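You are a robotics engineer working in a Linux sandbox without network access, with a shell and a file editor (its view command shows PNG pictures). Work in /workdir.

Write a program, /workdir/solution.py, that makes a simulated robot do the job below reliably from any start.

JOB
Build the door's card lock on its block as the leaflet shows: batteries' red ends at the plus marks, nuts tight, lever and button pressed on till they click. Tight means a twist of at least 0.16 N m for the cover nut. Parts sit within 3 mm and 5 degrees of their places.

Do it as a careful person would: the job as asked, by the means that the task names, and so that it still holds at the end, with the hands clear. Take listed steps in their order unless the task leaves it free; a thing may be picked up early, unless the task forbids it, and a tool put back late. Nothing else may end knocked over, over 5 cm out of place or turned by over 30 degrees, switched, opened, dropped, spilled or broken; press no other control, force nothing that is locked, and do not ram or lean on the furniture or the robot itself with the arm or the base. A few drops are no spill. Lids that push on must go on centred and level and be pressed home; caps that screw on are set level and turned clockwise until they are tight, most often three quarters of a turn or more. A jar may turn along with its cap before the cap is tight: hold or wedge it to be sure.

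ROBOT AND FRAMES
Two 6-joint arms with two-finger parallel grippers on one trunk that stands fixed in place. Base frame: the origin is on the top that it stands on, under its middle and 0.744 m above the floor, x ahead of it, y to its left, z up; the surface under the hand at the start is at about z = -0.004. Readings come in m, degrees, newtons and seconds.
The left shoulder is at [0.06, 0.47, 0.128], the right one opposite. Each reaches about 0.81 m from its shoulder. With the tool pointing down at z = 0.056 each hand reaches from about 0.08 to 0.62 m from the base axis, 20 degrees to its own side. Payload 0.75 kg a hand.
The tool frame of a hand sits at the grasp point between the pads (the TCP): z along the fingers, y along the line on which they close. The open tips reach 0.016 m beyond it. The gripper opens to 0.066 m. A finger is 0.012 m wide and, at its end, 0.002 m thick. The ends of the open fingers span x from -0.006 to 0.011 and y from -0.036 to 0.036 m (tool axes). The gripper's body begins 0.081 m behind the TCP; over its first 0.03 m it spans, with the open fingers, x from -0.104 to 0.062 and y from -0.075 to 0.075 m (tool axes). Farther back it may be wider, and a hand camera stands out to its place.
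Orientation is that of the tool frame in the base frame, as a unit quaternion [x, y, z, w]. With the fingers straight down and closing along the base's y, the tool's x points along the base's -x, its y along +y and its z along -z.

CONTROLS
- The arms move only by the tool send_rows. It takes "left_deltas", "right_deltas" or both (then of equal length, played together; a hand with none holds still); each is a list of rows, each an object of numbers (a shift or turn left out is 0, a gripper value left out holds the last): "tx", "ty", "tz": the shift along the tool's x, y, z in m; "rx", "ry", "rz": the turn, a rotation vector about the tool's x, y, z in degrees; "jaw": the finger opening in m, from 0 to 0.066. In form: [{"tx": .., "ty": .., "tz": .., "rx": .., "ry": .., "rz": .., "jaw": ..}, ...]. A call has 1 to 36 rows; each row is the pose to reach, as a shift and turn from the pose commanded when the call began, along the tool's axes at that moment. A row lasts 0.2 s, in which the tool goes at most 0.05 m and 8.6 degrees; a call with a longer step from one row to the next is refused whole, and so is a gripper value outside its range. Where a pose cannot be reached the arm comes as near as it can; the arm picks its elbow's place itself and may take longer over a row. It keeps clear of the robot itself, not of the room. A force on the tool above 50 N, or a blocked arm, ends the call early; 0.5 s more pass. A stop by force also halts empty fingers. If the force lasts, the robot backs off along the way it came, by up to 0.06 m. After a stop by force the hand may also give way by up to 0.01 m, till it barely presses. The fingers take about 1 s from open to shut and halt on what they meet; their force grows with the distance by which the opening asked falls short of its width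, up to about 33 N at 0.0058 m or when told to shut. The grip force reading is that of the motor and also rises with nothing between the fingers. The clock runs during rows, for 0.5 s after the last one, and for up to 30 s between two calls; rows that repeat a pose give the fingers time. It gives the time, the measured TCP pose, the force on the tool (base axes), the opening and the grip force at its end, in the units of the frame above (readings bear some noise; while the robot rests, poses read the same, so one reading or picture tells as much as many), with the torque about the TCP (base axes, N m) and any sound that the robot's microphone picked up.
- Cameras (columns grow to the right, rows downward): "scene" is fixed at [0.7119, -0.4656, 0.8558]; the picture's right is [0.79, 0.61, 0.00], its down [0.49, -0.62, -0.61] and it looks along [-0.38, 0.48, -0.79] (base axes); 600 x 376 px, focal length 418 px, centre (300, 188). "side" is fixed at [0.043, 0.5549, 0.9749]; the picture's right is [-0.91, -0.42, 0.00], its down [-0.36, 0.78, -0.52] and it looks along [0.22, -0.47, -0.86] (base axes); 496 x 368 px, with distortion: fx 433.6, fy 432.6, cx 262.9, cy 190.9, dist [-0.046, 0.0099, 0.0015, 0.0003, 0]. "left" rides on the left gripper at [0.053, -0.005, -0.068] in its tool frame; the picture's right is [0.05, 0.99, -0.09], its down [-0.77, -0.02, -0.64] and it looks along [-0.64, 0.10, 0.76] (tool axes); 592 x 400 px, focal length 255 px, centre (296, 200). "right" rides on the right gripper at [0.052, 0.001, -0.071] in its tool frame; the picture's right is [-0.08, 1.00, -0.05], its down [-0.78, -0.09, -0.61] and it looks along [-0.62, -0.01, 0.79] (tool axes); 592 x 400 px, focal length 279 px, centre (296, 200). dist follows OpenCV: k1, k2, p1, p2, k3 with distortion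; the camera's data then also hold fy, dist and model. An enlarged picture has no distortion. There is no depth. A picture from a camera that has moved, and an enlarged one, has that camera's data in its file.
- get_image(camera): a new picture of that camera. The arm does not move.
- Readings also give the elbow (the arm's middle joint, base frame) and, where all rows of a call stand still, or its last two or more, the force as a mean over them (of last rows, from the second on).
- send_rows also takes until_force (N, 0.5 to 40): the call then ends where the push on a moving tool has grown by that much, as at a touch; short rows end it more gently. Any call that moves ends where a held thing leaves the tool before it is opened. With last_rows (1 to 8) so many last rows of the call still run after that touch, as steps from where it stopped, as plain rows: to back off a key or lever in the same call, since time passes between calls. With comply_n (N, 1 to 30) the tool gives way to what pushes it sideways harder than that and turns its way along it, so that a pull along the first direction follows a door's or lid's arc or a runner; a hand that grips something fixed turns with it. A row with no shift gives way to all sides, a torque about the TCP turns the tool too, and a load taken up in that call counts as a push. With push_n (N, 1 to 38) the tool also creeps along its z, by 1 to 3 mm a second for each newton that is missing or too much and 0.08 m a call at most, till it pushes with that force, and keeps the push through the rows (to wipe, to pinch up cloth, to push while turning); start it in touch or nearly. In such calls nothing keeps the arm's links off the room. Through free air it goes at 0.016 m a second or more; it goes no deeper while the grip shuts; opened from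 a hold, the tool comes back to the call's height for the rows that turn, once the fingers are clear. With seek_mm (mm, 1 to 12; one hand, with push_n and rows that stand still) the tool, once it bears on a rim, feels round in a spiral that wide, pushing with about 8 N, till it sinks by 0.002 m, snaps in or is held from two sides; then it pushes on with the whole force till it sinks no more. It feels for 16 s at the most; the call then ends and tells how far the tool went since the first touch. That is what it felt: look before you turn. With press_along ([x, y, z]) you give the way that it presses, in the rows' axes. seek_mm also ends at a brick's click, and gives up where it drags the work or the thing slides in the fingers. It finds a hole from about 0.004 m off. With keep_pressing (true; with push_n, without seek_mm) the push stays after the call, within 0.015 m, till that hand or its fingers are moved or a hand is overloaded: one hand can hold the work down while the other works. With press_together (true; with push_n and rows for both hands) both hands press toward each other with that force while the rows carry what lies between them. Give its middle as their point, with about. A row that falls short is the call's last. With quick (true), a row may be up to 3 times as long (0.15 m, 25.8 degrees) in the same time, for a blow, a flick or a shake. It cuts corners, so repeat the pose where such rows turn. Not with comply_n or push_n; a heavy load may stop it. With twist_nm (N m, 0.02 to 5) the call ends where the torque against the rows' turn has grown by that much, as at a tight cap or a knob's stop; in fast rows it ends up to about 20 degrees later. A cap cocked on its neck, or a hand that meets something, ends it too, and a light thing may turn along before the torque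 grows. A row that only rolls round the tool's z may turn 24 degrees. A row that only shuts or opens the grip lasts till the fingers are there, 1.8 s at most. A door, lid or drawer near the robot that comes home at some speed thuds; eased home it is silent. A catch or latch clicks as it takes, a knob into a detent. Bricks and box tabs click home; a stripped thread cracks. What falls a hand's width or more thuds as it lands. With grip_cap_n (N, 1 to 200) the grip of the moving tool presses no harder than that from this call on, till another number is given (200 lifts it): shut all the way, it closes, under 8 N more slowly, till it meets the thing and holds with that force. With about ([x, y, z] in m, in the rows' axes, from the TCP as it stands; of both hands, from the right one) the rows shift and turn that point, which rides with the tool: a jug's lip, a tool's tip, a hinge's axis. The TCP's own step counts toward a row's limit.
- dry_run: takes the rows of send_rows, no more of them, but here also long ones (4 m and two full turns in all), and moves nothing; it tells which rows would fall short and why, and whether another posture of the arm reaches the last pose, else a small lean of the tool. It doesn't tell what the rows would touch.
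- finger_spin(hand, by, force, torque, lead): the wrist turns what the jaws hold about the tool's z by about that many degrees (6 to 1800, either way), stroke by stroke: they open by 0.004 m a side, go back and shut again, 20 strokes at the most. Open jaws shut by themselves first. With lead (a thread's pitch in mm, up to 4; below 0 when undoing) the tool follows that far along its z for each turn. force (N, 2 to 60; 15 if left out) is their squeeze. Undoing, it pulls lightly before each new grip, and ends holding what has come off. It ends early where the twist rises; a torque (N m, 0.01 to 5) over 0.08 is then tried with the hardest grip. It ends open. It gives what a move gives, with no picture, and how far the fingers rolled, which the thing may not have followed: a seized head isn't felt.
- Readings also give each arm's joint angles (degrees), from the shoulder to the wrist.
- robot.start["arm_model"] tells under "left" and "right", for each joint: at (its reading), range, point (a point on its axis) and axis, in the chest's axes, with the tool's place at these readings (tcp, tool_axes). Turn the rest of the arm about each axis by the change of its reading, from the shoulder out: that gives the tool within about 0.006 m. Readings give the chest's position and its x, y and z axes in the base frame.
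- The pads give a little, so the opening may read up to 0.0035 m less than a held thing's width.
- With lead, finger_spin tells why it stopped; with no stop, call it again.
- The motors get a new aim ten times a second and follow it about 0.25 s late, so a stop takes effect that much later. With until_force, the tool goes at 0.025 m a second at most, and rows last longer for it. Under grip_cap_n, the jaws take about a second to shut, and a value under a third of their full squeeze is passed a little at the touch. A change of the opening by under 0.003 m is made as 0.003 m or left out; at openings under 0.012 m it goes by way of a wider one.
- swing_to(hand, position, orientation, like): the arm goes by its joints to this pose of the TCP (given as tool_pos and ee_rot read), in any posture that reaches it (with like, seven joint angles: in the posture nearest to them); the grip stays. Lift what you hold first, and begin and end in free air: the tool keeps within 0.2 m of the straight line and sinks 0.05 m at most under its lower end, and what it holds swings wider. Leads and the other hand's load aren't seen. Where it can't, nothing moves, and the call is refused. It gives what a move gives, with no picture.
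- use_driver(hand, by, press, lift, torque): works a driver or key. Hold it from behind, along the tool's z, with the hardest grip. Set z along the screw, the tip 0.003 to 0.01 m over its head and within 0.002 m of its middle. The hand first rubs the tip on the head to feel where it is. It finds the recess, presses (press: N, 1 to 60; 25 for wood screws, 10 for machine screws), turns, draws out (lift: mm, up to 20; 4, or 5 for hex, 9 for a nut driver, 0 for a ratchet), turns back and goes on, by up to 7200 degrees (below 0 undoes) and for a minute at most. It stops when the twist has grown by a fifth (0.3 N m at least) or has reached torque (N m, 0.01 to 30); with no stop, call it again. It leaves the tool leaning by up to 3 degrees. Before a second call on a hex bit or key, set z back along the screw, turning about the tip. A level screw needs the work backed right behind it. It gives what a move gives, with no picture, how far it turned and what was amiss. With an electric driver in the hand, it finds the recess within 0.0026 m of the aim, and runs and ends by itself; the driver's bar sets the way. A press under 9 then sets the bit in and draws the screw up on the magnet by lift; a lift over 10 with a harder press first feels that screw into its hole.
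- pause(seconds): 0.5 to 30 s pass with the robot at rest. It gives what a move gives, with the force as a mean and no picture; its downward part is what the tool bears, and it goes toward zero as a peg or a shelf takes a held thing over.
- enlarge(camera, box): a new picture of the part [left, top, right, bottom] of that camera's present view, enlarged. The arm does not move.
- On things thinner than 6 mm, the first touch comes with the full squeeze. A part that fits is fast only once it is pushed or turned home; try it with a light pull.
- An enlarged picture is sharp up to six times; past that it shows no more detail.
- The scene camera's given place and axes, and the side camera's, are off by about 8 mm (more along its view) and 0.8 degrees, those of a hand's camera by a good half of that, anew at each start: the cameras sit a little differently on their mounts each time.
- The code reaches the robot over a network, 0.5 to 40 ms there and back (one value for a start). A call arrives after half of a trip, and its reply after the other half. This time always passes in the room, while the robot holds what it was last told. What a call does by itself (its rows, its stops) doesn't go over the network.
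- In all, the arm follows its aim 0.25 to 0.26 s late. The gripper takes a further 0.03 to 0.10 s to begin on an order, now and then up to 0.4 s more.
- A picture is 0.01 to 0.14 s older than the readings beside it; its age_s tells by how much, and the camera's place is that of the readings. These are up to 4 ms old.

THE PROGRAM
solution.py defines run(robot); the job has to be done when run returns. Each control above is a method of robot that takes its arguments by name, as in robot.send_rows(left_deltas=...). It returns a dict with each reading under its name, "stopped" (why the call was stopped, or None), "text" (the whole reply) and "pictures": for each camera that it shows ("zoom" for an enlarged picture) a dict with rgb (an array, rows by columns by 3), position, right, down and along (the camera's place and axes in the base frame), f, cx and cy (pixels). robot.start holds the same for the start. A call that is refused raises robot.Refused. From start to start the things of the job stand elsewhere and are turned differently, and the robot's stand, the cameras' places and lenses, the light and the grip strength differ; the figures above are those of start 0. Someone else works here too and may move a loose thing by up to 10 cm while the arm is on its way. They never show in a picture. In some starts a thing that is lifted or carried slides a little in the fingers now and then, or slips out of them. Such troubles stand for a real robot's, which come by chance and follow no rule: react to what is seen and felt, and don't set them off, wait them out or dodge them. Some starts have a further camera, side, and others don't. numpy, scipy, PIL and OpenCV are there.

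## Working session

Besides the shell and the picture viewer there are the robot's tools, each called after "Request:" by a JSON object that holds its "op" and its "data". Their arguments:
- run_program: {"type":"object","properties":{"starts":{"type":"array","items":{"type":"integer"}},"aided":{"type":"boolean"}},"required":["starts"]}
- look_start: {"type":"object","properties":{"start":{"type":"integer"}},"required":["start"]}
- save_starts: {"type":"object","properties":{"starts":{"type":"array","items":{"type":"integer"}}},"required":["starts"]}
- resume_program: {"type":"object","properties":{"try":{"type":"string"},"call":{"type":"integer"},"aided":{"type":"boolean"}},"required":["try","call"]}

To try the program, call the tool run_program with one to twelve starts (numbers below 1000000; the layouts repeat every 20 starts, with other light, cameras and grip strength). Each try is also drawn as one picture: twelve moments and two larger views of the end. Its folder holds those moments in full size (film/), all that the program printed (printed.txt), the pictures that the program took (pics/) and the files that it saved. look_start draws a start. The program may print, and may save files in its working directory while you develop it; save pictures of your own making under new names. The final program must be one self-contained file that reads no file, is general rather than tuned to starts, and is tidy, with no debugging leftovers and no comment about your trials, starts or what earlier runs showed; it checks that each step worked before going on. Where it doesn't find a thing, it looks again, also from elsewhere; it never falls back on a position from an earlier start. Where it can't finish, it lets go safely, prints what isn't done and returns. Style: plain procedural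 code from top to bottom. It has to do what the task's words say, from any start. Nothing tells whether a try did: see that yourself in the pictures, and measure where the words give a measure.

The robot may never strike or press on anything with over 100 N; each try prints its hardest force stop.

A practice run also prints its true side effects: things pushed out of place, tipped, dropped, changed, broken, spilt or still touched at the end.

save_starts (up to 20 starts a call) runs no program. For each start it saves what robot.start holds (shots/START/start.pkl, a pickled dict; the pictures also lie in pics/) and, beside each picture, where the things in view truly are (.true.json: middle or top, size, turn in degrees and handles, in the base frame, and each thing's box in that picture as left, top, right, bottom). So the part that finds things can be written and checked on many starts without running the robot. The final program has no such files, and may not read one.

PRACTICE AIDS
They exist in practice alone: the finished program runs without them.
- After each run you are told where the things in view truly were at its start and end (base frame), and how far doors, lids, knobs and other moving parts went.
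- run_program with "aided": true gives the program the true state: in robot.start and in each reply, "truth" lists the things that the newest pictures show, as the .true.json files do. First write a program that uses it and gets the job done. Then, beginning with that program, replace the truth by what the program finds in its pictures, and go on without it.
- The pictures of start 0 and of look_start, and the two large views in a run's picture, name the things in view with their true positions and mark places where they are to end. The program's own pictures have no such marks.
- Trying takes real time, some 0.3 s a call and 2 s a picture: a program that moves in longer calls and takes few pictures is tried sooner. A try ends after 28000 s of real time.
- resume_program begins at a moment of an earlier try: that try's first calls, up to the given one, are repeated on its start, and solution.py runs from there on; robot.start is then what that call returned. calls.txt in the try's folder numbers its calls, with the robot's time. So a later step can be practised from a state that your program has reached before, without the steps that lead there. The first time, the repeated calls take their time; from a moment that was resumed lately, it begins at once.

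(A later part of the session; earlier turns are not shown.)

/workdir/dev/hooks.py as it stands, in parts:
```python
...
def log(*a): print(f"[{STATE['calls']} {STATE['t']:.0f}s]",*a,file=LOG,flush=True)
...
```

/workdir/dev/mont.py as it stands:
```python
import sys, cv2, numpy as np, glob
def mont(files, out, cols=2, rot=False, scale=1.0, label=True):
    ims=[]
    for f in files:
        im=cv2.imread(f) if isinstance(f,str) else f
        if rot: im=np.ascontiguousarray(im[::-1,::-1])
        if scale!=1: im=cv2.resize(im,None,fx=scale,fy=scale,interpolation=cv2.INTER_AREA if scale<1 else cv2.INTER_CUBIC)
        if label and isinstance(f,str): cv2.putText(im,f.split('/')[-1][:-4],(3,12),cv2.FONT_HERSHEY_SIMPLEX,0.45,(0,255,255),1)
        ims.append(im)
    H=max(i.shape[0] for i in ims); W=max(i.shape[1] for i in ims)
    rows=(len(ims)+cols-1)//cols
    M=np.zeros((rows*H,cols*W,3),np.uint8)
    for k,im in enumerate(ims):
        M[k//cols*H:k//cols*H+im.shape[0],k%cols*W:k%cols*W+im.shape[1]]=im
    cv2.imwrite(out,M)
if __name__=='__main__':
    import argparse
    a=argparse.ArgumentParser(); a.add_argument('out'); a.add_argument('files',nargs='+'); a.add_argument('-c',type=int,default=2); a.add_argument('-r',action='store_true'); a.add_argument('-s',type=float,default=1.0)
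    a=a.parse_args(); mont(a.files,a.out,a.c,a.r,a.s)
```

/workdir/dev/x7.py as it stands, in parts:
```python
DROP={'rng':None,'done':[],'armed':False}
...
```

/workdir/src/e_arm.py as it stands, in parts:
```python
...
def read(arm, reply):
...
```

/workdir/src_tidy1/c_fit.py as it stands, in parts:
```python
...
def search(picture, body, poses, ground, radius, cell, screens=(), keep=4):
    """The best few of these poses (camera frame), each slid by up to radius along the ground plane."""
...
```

```bash
cd /workdir && cat > dev/ds.py <<'EOF'
import sys,glob,re,pickle,os,numpy as np
NAME={'spindle':'square spindle','cassette':'spring cassette','wheel':'clutch wheel','bush':'bolt bush','motor':'lock motor','circuit':'reader circuit','holder':'battery holder','battery':'lock battery','cover':'lock cover','nut':'cover nut','button':'bolt button','lever':'lock lever'}
out=[]
for d in sorted(glob.glob(f'/workdir/runs/{sys.argv[1]}_*')):
    L=open(d+'/log.txt').read().splitlines()
    st=sorted(glob.glob(d+'/state_*'))[0]; B=pickle.load(open(st,'rb'))['block']
    tr=sorted((int(re.search(r'truth_(\d+)',f)[1]),f) for f in glob.glob(d+'/truth_*'))
    for i,l in enumerate(L):
        m=re.match(r'\[(\d+) \d+s\] DROP (\w+) row (\d+) of (\d+) at \[(.*)\]',l)
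        if not m: continue
        c,kind=int(m[1]),m[2]; at=np.array(list(map(float,m[5].split())))
        f=next((f for n,f in tr if n>c),None); T=None
        W=pickle.load(open(max((s for s in glob.glob(d+'/state_*') if int(s.split('_')[-2])<=c),key=lambda s:int(s.split('_')[-2])),'rb'))
        if f:
            for call,t in sorted(pickle.load(open(f,'rb')).items()):
                th=t['things'] if isinstance(t,dict) and 'things' in t else t
                if isinstance(th,dict): th=[x for v in th.values() for x in (v['things'] if isinstance(v,dict) else v)]
                cand=[x for x in th if x['name']==NAME[kind]]
                if cand:
                    P=[(np.linalg.inv(B)@np.r_[x['centre'],1])[:3]*1000 for x in cand]; k=int(np.argmin([np.linalg.norm((p-at)[:2]) for p in P])); T=(P[k].round().astype(int),cand[k].get('tilt')); break
        n=0; res='ok'; step=None
        for l2 in L[:i][::-1]:
            if ' STEP ' in l2: step=l2.split('STEP')[1].split()[0]; break
        for l2 in L[i+2:]:
            if 'UNRECOVERED' in l2: res='FAIL'; break
            if ' STEP ' in l2 and l2.split('STEP')[1].split()[0]!=step: break
            n+='TROUBLE' in l2
        out.append((kind,f"{kind:8s} {d[-4:]} c{c:<5d} from {at.astype(int)} -> {T and T[0]} tilt {T and T[1]} troubles {n} {res}"))
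for k,l in sorted(out): print(l)
EOF
python3 dev/ds.py 056; grep -H "slipped" runs/056*/log.txt | cut -c1-220
```

```text
battery  1001 c636   from [85 -1 35] -> [88  4 14] tilt 173 troubles 3 FAIL
battery  1003 c448   from [91 18 92] -> [102 110 -48] tilt 15 troubles 0 ok
battery  1004 c657   from [87 19 72] -> [84 10 15] tilt 26 troubles 3 FAIL
battery  1004 c724   from [225  93  12] -> [237  91 -38] tilt 11 troubles 0 FAIL
battery  1004 c780   from [169 -56  50] -> [ 206 -104  -38] tilt 115 troubles 1 FAIL
battery  1005 c1232  from [ 280 -158    4] -> [ 291 -166  -38] tilt 11 troubles 0 ok
battery  1005 c1306  from [103 -13  93] -> [87 13 10] tilt 11 troubles 0 ok
battery  1007 c427   from [  70 -299   50] -> [  71 -315  -50] tilt 12 troubles 0 ok
battery  1009 c1114  from [ 356 -136  -14] -> [ 332 -102  -40] tilt 47 troubles 2 ok
battery  1009 c634   from [87 17 87] -> [159  81 -40] tilt 11 troubles 3 FAIL
battery  1009 c656   from [188 -62  59] -> [200 -66 -40] tilt 21 troubles 2 FAIL
battery  1011 c333   from [132 -35 162] -> [85 16 10] tilt 11 troubles 3 FAIL
bush     1000 c132   from [-102   -1   58] -> [-97   6   7] tilt 0 troubles 0 ok
bush     1001 c167   from [-101   -1   56] -> [-100    3    8] tilt 0 troubles 0 ok
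bush     1003 c162   from [-125    8  111] -> [-196   11  -33] tilt 90 troubles 3 FAIL
bush     1004 c185   from [-50   4 104] -> [-15 111 -43] tilt 118 troubles 3 FAIL
bush     1005 c440   from [-98   4 117] -> [-64  17   7] tilt 0 troubles 0 ok
bush     1006 c199   from [-193   41   82] -> [-281   49  -38] tilt 0 troubles 0 ok
bush     1007 c146   from [-226   76   54] -> [-290   91  -40] tilt 0 troubles 0 ok
bush     1008 c152   from [-101    1   75] -> [-98   4   7] tilt 0 troubles 0 ok
bush     1009 c163   from [  93 -251   32] -> [ 107 -294  -51] tilt 0 troubles 0 ok
bush     1010 c135   from [-140 -103   80] -> [-192 -105  -39] tilt 0 troubles 0 ok
bush     1011 c155   from [-103   -1   57] -> [-103   -1    7] tilt 0 troubles 0 ok
button   1001 c1431  from [213 -52  25] -> [277 -24 -33] tilt 0 troubles 3 FAIL
button   1002 c807   from [271  -1  23] -> [324 -44 -33] tilt 0 troubles 1 ok
button   1005 c1803  from [223 -87   3] -> [303 -80 -34] tilt 0 troubles 2 ok
button   1006 c1069  from [  10 -132   56] -> [ 105 -107  -33] tilt 180 troubles 0 ok
button   1009 c1727  from [195 -97  -1] -> [278 -73 -35] tilt 0 troubles 1 ok
button   1010 c1137  from [ 101 -137   -5] -> [ 180 -108  -34] tilt 0 troubles 0 ok
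cassette 1001 c113   from [-151   66   85] -> [-221   97  -38] tilt 0 troubles 0 ok
cassette 1004 c111   from [-353   48   26] -> [-383   36  -39] tilt 0 troubles 0 ok
cassette 1006 c140   from [-73  17 121] -> [-133   92  -39] tilt 180 troubles 1 ok
cassette 1007 c101   from [-55   1  70] -> [-57  -4   6] tilt 0 troubles 0 ok
circuit  1000 c458   from [-173 -169   40] -> [-233 -145  -29] tilt 32 troubles 2 ok
circuit  1001 c370   from [24  1 90] -> [-12  38  13] tilt 13 troubles 0 ok
circuit  1002 c223   from [12 13 87] -> [-42 104 -36] tilt 180 troubles 3 FAIL
circuit  1004 c445   from [-56  10  91] -> [-110   89  -36] tilt 0 troubles 0 ok
circuit  1005 c859   from [-366 -201   62] -> [-371 -199  -37] tilt 0 troubles 3 FAIL
circuit  1006 c319   from [-199   26   66] -> [-275  -12  -36] tilt 0 troubles 0 ok
circuit  1008 c406   from [23  0 30] -> [28  2  9] tilt 0 troubles 0 ok
circuit  1009 c501   from [-19   2  84] -> [ 42 -84 -38] tilt 180 troubles 3 FAIL
circuit  1010 c279   from [-114   37   59] -> [-198   43  -37] tilt 0 troubles 0 ok
cover    1000 c765   from [  1 -87  75] -> [  8 -87  14] tilt 23 troubles 3 FAIL
cover    1001 c943   from [   6 -138   69] -> [   7 -135  -23] tilt 0 troubles 0 ok
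cover    1003 c825   from [  3 -85  76] -> [  -6 -105    8] tilt 16 troubles 3 FAIL
cover    1004 c960   from [  25 -160  107] -> [  34 -173  -16] tilt 14 troubles 3 FAIL
cover    1007 c486   from [   3 -109   73] -> [  -2 -119    7] tilt 14 troubles 3 FAIL
cover    1008 c736   from [  3 -82  77] -> [  1 -90   8] tilt 18 troubles 3 FAIL
cover    1009 c1206  from [  71 -136   81] -> [  86 -169  -26] tilt 0 troubles 0 ok
cover    1010 c507   from [ -2 -92  57] -> [ -20 -132  -24] tilt 0 troubles 0 ok
cover    1011 c705   from [  1 -77  75] -> [  -1 -159  -25] tilt 180 troubles 3 FAIL
holder   1000 c605   from [178 -92  61] -> [ 206 -113  -29] tilt 15 troubles 3 FAIL
holder   1001 c478   from [92 -1 55] -> [100 -13  14] tilt 10 troubles 0 ok
holder   1002 c288   from [260  42  30] -> [299  44 -35] tilt 2 troubles 3 FAIL
holder   1003 c364   from [372 -74  26] -> [ 407 -108  -40] tilt 15 troubles 0 ok
holder   1004 c606   from [209 -71  73] -> [ 260 -124  -37] tilt 0 troubles 0 ok
holder   1005 c1169  from [86 -4 90] -> [ 93 -15  21] tilt 20 troubles 0 ok
holder   1008 c519   from [168  37  63] -> [252  69 -35] tilt 5 troubles 0 ok
holder   1009 c562   from [183  10  45] -> [233   4 -36] tilt 0 troubles 0 ok
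holder   1010 c321   from [320  56  24] -> [361  44 -38] tilt 0 troubles 0 ok
lever    1001 c1333  from [-95 -37  64] -> [-145 -114  -28] tilt 108 troubles 3 FAIL
lever    1006 c830   from [-116  -35   79] -> [-147 -169  -29] tilt 108 troubles 3 FAIL
lever    1009 c1668  from [ -89 -121   67] -> [ -35 -115  -34] tilt 16 troubles 0 ok
lever    1010 c1075  from [-65 -10 105] -> [ -80 -131  -33] tilt 16 troubles 0 ok
motor    1000 c217   from [-162  -51   75] -> [-239  -38  -34] tilt 90 troubles 3 FAIL
motor    1002 c179   from [-13  -1  25] -> [-15   0  12] tilt 0 troubles 0 ok
motor    1003 c256   from [-24 -24  30] -> [-51 -94 -33] tilt 180 troubles 3 FAIL
motor    1004 c389   from [-13   1  28] -> [-14  -6  12] tilt 0 troubles 0 ok
motor    1005 c483   from [-10  -1  81] -> [-62   5  12] tilt 90 troubles 3 FAIL
motor    1007 c232   from [-158  -69   72] -> [-187  -93  -36] tilt 0 troubles 0 ok
motor    1008 c220   from [-25 -60  31] -> [ -52 -127    7] tilt 0 troubles 3 FAIL
motor    1009 c387   from [-11   0  30] -> [-9  1 10] tilt 0 troubles 0 ok
motor    1010 c223   from [-11  -1  39] -> [-12  -7  11] tilt 0 troubles 0 ok
nut      1001 c1017  from [135   0  61] -> [217  18 -34] tilt 87 troubles 1 ok
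nut      1001 c1038  from [184 -28  94] -> [193 -30 -36] tilt 0 troubles 0 ok
nut      1002 c571   from [  75 -110    7] -> [ 159 -109  -36] tilt 0 troubles 0 ok
nut      1005 c1672  from [-250   56   46] -> [-290   65  -37] tilt 0 troubles 0 ok
nut      1009 c1404  from [-302  -22   53] -> [-341  -52  -38] tilt 0 troubles 0 ok
nut      1010 c576   from [135   0  61] -> [199 -91 -37] tilt 0 troubles 2 ok
nut      1010 c594   from [176 -55  63] -> [230 -81 -37] tilt 180 troubles 1 ok
spindle  1003 c79    from [-58   1  79] -> [-84  -2   6] tilt 90 troubles 3 FAIL
spindle  1005 c426   from [-65   7  76] -> [-107   86  -41] tilt 90 troubles 0 FAIL
spindle  1006 c90    from [-120   34   52] -> [-138   34   33] tilt 0 troubles 0 ok
spindle  1008 c93    from [-60   3  78] -> [-71 -19   5] tilt 90 troubles 3 FAIL
wheel    1000 c175   from [-279   77    6] -> [-283   86  -39] tilt 0 troubles 0 ok
wheel    1001 c238   from [-59   0 123] -> [-45 121 -40] tilt 90 troubles 2 FAIL
wheel    1004 c340   from [-71 -14 116] -> [-91 -26   7] tilt 0 troubles 0 ok
wheel    1006 c242   from [-36 -34 105] -> [ -20 -105  -39] tilt 0 troubles 0 ok
wheel    1007 c189   from [-140   -6   73] -> [-191  -19  -40] tilt 0 troubles 0 ok
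wheel    1009 c205   from [-55  -3  70] -> [-51  -2  50] tilt 26 troubles 3 FAIL
wheel    1010 c174   from [-171  -29   70] -> [-204  -54  -39] tilt 0 troubles 0 ok
runs/056_start1002/log.txt:[551 1258s] TROUBLE the nut slipped out of the fingers ['do_step', 'bring', 'lift_off', 'glide', 'follow', 'drive']
runs/056_start1005/log.txt:[1441 1697s] TROUBLE the battery slipped out of the fingers ['do_step', 'bring', 'put_down', 'travel', 'follow', 'drive']
runs/056_start1005/log.txt:[1508 1817s] TROUBLE the cover slipped out of the fingers ['do_step', 'bring', 'lift_off', 'glide', 'follow', 'drive']
runs/056_start1006/log.txt:[155 317s] TROUBLE the cassette slipped out of the fingers ['do_step', 'bring', 'lift_off', 'glide', 'follow', 'drive']
runs/056_start1010/log.txt:[661 1178s] TROUBLE the nut slipped out of the fingers ['do_step', 'bring', 'lift_off', 'glide', 'follow', 'drive']
runs/056_start1010/log.txt:[1050 1832s] TROUBLE the lever slipped out of the fingers ['do_step', 'bring', 'lift_off', 'glide', 'follow', 'drive']
```

```bash
cd /workdir; sh() { awk -v a=$2 -v b=$3 '{n=substr($1,2)+0} n>=a && n<=b' runs/056_start$1/log.txt | grep -v "glide\|jaw\|feel\|relax\|reply" | cut -c1-200; }; sh 1001 1431 1497; echo; sh 1005 1803 1880 | head -30; echo; sh 1002 288 330
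```

```text
[1431 2907s] DROP button row 6 of 23 at [213. -52.  25.]
[1431 2907s] TROUBLE the button was dropped ['do_step', 'bring', 'put_down', 'travel', 'follow']
[1434 2912s] STEP 14 button cpu 1384
[1436 2916s]   travel right err [-1.28  0.8  -0.8   0.23 -0.07 -0.13] q [ 46.  21.  56.  10. 106.  48.] took 4
[1439 2950s]   travel right err [ 1.58  0.12  1.23 -0.14 -0.   -0.16] q [44.  3. 85.  4. 75. -7.] took 34
[1442 2983s]   travel right err [ 0.62  0.73  2.18  0.1  -0.23  0.28] q [35.  0. 84.  4. 95. 34.] took 33
[1444 2983s] FOUND 3 views cpu 159 lever 0.29 [398 -22 101] t12; button 0.37 [369 -59  96] t76
[1459 3014s] plan button NONE [ 0.37 -0.07  0.09] tilt 76 cpu 1.8
[1460 3018s]   travel right err [ 1.93 -0.22 -0.54  0.15  0.03 -0.12] q [57. 17. 72. -7. 75. 31.] took 4
[1461 3018s]  measure button True share 0.40 moved [-1.49  0.82  1.42 -5.25  0.05 -0.4 ] tilt 81.7 rest 77.9
[1462 3023s] plan button NONE [ 0.37 -0.07  0.09] tilt 82 cpu 1.8
[1463 3027s]   travel right err [-1.14 -0.44 -1.84 -0.3   0.21 -0.17] q [ 48.  19.  70.  10.  78. -39.] took 4
[1464 3027s]  measure button True share 0.39 moved [ 5.13  0.14 -9.42 14.7  -0.13  0.47] tilt 67.0 rest 69.2
[1465 3031s] plan button NONE [ 0.37 -0.07  0.09] tilt 67 cpu 1.8
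[1466 3034s]   travel right err [ 0.57 -0.93  0.24  0.24  0.1   0.14] q [ 45.  26.  59.  15.  89. -71.] took 3
[1467 3034s]  measure button True share 0.30 moved [15.64 10.65  0.72 -6.72 -6.62 89.48] tilt 75.5 rest 69.4
[1467 3034s] plan button left w 26.000000000000004 tilt 32 direct q [ 73.  45.  55. -44.  69. -97.] cpu 0.4
[1468 3041s]   travel right err [-0.23  1.17  0.86  0.03  0.03  0.39] q [ 12. -24. 117.   0.  85.  -5.] took 7
[1469 3048s]   travel left err [ 1.    0.74  2.28 -0.05  0.02  0.07] q [  73.   44.   48.  -43.   75. -103.] took 7
[1470 3048s]  measure button True share 0.40 moved [-12.83  -7.15   4.7  -15.61 -15.2  -89.36] tilt 95.1 rest 70.5
[1470 3048s] TROUBLE no hand can take the button as it lies ['do_step', 'bring', 'take_hold']
[1470 3048s] STEP 14 button cpu 1556
[1471 3052s] plan button NONE [ 0.38 -0.07  0.09] tilt 95 cpu 1.7
[1472 3061s]   travel left err [-0.08  0.76 -2.28 -0.13  0.17  0.24] q [ 12. -23. 117.  -0.  86.  -9.] took 9
[1473 3066s]   travel right err [ 2.31 -0.61  0.42  0.08  0.2  -0.13] q [52. 17. 73.  3. 73. -5.] took 4
[1474 3066s]  measure button True share 0.35 moved [-3.33 -3.35 -5.4  23.07 -0.35  0.12] tilt 72.0 rest 68.9
[1475 3070s] plan button NONE [ 0.37 -0.07  0.09] tilt 72 cpu 1.8
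[1476 3074s]   travel right err [ 0.19 -2.15 -0.7  -0.53 -0.03 -0.63] q [ 45.  26.  59.  14.  89. -70.] took 4
[1477 3074s]  measure button True share 0.29 moved [16.22 10.31  1.37 -3.07 -2.99 90.13] tilt 75.9 rest 70.1
[1477 3074s] plan button left w 26.000000000000004 tilt -32 direct q [ 73.  46.  54. -45.  70.  82.] cpu 0.2
[1478 3081s]   travel right err [ 1.55 -0.7   0.    0.14 -0.46  0.19] q [ 12. -24. 117.   0.  85.  -5.] took 7
[1479 3087s]   travel left err [-2.11 -1.09 -1.78  0.21  0.41  0.  ] q [ 73.  45.  46. -42.  76.  76.] took 6
[1480 3087s]  measure button True share 0.32 moved [-21.95  -6.83   6.76 -12.9  -12.61 -89.38] tilt 92.2 rest 74.4
[1481 3092s] plan button NONE [ 0.37 -0.07  0.09] tilt 92 cpu 1.7
[1482 3099s]   travel left err [-0.35  0.59 -0.1   0.22 -0.1   0.21] q [ 12. -24. 116.  -0.  86.  -9.] took 7
[1483 3104s]   travel right err [-3.36  1.81 -0.53 -0.16  0.29  0.22] q [53. 16. 74.  2. 73. -4.] took 5
[1484 3104s]  measure button True share 0.39 moved [ 4.92 -3.88 -5.99 19.18 -0.25 -0.12] tilt 73.0 rest 71.0
[1484 3104s] TROUBLE no hand can take the button as it lies ['do_step', 'bring', 'take_hold']
[1484 3104s] STEP 14 button cpu 1569
[1485 3108s] plan button NONE [ 0.37 -0.07  0.09] tilt 73 cpu 1.8
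[1486 3111s]   travel right err [ 0.5   0.25 -0.04  0.05 -0.01 -0.15] q [ 48.  19.  70.  10.  78. -40.] took 3
[1487 3111s]  measure button True share 0.40 moved [ 2.34  1.33 -4.94  6.83 -0.09  0.18] tilt 66.1 rest 66.5
[1488 3116s] plan button NONE [ 0.37 -0.07  0.08] tilt 66 cpu 1.9
[1489 3120s]   travel right err [-1.19 -0.54 -0.54  0.21 -0.03  0.06] q [57. 18. 73. -7. 74. 31.] took 4
[1490 3120s]  measure button True share 0.37 moved [ -5.56  -1.    10.95 -15.17   0.17  -0.06] tilt 81.3 rest 76.7
[1491 3124s] plan button NONE [ 0.37 -0.07  0.09] tilt 81 cpu 1.8
[1492 3128s]   travel right err [-0.41  0.35 -0.58 -0.23  0.09  0.01] q [ 48.  19.  70.  10.  79. -39.] took 4
[1493 3128s]  measure button True share 0.36 moved [ 4.33 -0.92 -6.61 14.36 -0.16  0.05] tilt 66.9 rest 70.8
[1494 3133s] plan button NONE [ 0.37 -0.07  0.09] tilt 67 cpu 1.7
[1495 3136s]   travel right err [-0.37 -0.39  0.69  0.05 -0.03  0.52] q [ 45.  26.  59.  15.  89. -71.] took 3
[1496 3136s]  measure button True share 0.30 moved [15.97 11.29  0.27 -7.11 -6.96 89.83] tilt 75.9 rest 70.5
[1496 3136s] TROUBLE no hand can take the button as it lies ['do_step', 'bring', 'take_hold']
[1496 3136s] UNRECOVERED button no hand can take the button as it lies
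[1497 3142s]   travel right err [ 1.97 -0.41  2.53 -0.04 -0.09 -0.11] q [ 12. -24. 116.   0.  86.  -4.] took 7
[1497 3142s] END cpu 1584

[1803 2407s] DROP button row 5 of 15 at [223. -87.   3.]
[1803 2407s] TROUBLE the button was dropped ['do_step', 'bring', 'put_down', 'travel', 'follow']
[1806 2412s] STEP 14 button cpu 503
[1808 2419s]   travel right err [-0.36 -1.51  1.67  0.01  0.01  0.17] q [ 50.  21.  56.  13. 113.  52.] took 8
[1810 2419s] FOUND 1 views cpu 9 button 0.31 [369 -34  90] t73
[1837 2433s] plan button right w 26.000000000000004 tilt -80 ('via', array([0.24, 0.01, 0.01])) q [  55.   35.   62.   -2.   80. -117.] cpu 3.5
[1838 2442s]   travel right err [-1.86  1.07  1.51  0.04 -0.28  0.27] q [  56.   34.   54.   -2.   89. -118.] took 8
[1839 2442s]  measure button True share 0.36 moved [ 22.03  -9.61   4.73 -14.98  15.3   87.12] tilt 92.5 rest 75.5
[1840 2446s] plan button NONE [ 0.38 -0.04  0.09] tilt 92 cpu 1.8
[1841 2452s]   travel right err [ 0.85 -1.83 -0.3  -0.04  0.09 -0.14] q [ 46.  24.  63.  15.  82. -38.] took 5
[1842 2452s]  measure button True share 0.36 moved [ 6.79  6.28 -4.58  7.6   7.16 89.57] tilt 83.1 rest 73.3
[1842 2452s] plan button left w 26.000000000000004 tilt 40 direct q [ 74.  39.  66. -49.  65. -94.] cpu 0.4
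[1843 2458s]   travel right err [ 1.4   1.29  0.41  0.18 -0.2   0.03] q [ 11. -24. 117.   4.  87.  -3.] took 7
[1844 2465s]   travel left err [-3.06 -2.2  -2.02  0.06  0.16 -0.54] q [  74.   37.   61.  -47.   71. -100.] took 7
[1845 2465s]  measure button True share 0.31 moved [ -9.87  -6.02   4.88  -5.28  -4.96 -89.85] tilt 89.6 rest 76.9
[1846 2470s] plan button NONE [ 0.38 -0.04  0.09] tilt 90 cpu 1.9
[1847 2477s]   travel left err [ 1.67  0.27  1.18 -0.1  -0.09  0.05] q [ 13. -24. 117.  -4.  87.  -9.] took 8
[1848 2482s]   travel right err [ 0.67 -1.06  0.8  -0.33  0.39  0.15] q [51. 19. 71.  7. 76. -3.] took 5
[1849 2482s]  measure button True share 0.36 moved [-16.65   7.22  -4.67   6.68  -7.08 -89.62] tilt 80.8 rest 73.6
[1849 2482s] TROUBLE no hand can take the button as it lies ['do_step', 'bring', 'take_hold']
[1849 2482s] STEP 14 button cpu 529
[1868 2490s] plan button right w 26.000000000000004 tilt -88 ('via', array([0.24, 0.01, 0.01])) q [  55.   35.   62.   -2.   80. -115.] cpu 5.4
[1869 2498s]   travel right err [-1.08 -0.75 -0.35 -0.08 -0.02 -0.22] q [  55.   34.   55.   -2.   88. -116.] took 7
[1870 2498s]  measure button True share 0.29 moved [ 0.47  5.61 12.47  0.79 30.64  0.21] tilt 111.5 rest 77.2

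[288 727s] DROP holder row 4 of 21 at [260.  42.  30.]
[288 727s] TROUBLE the holder was dropped ['do_step', 'bring', 'insert', 'come_over', 'travel', 'follow']
[291 732s] STEP 6 holder cpu 248
[293 739s]   travel right err [-0.27 -0.99 -0.64 -0.01  0.25 -0.1 ] q [ 20.  22.  55.   6. 107.  18.] took 6
[296 769s]   travel right err [-0.28  0.46  2.58  0.25 -0.28 -0.07] q [34.  7. 80. -4. 79. 31.] took 31
[299 782s]   travel right err [ 2.32  0.07  0.74  0.03 -0.3   0.13] q [37.  1. 84.  3. 91. 34.] took 12
[302 796s]   travel right err [-3.68  0.14  0.06 -0.01  0.51  0.29] q [ 3. -1. 88.  3. 83. -0.] took 14
[305 807s]   travel right err [ 2.64  1.42  2.2  -0.02 -0.33 -0.28] q [  8. -21. 106.   4.  94. -44.] took 11
[308 812s]   travel right err [-1.17 -2.27 -1.66 -0.12  0.38 -0.08] q [42. -7. 94.  9. 96. 40.] took 5
[311 823s]   travel right err [ 2.34 -1.05 -2.33 -0.28 -0.15  0.11] q [46.  2. 88.  5. 69. -8.] took 11
[313 823s] FOUND 7 views cpu 80 circuit 0.29 [ 400 -186   69] t16; holder 0.45 [ 461 -355   10] t2
[313 823s] plan holder right w 54.0 tilt 0 direct q [ 14.  21. 102.   4.  55. 141.] cpu 0.0
[314 843s]   travel right err [-1.41  1.78  1.06  0.06 -0.14  0.28] q [ 14.  16.  99.   4.  63. 141.] took 20
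[315 843s]  measure holder True share 0.71 moved [-0.46 -0.12  0.42  0.23 -0.96  0.2 ] tilt 2.5 rest -0.4
[317 845s]  measure holder True share 0.72 moved [-0.02  0.15 -0.05 -0.08  0.05 -0.03] tilt 2.4 rest -0.4
[322 853s]  held share 0.72/0.73 open 53.6 moved [-0.61 -0.    0.1   0.11 -0.04 -0.27]
[322 853s] TROUBLE there is no clear way for the hand ['do_step', 'bring', 'insert', 'come_over', 'travel']
[326 860s]  held share 0.71/0.71 open 53.6 moved [0.   0.   0.03 0.02 0.01 0.01]
[328 873s]   travel right err [-0.87 -0.88  0.27 -0.41  0.05  0.01] q [81. 25. 93.  2. 61. -9.] took 13
[329 873s]  held share 0.65/0.65 open 53.6 moved [-0.02 -0.05  0.   -0.33  0.11 -0.13]
```

```bash
cd /workdir && rm -f v/a.png; python3 dev/mont.py v/a.png shots/{0,1,2,3,4,5}/pics/000_scene.png -c 3 -s 0.8
```

```text
(no output)
```

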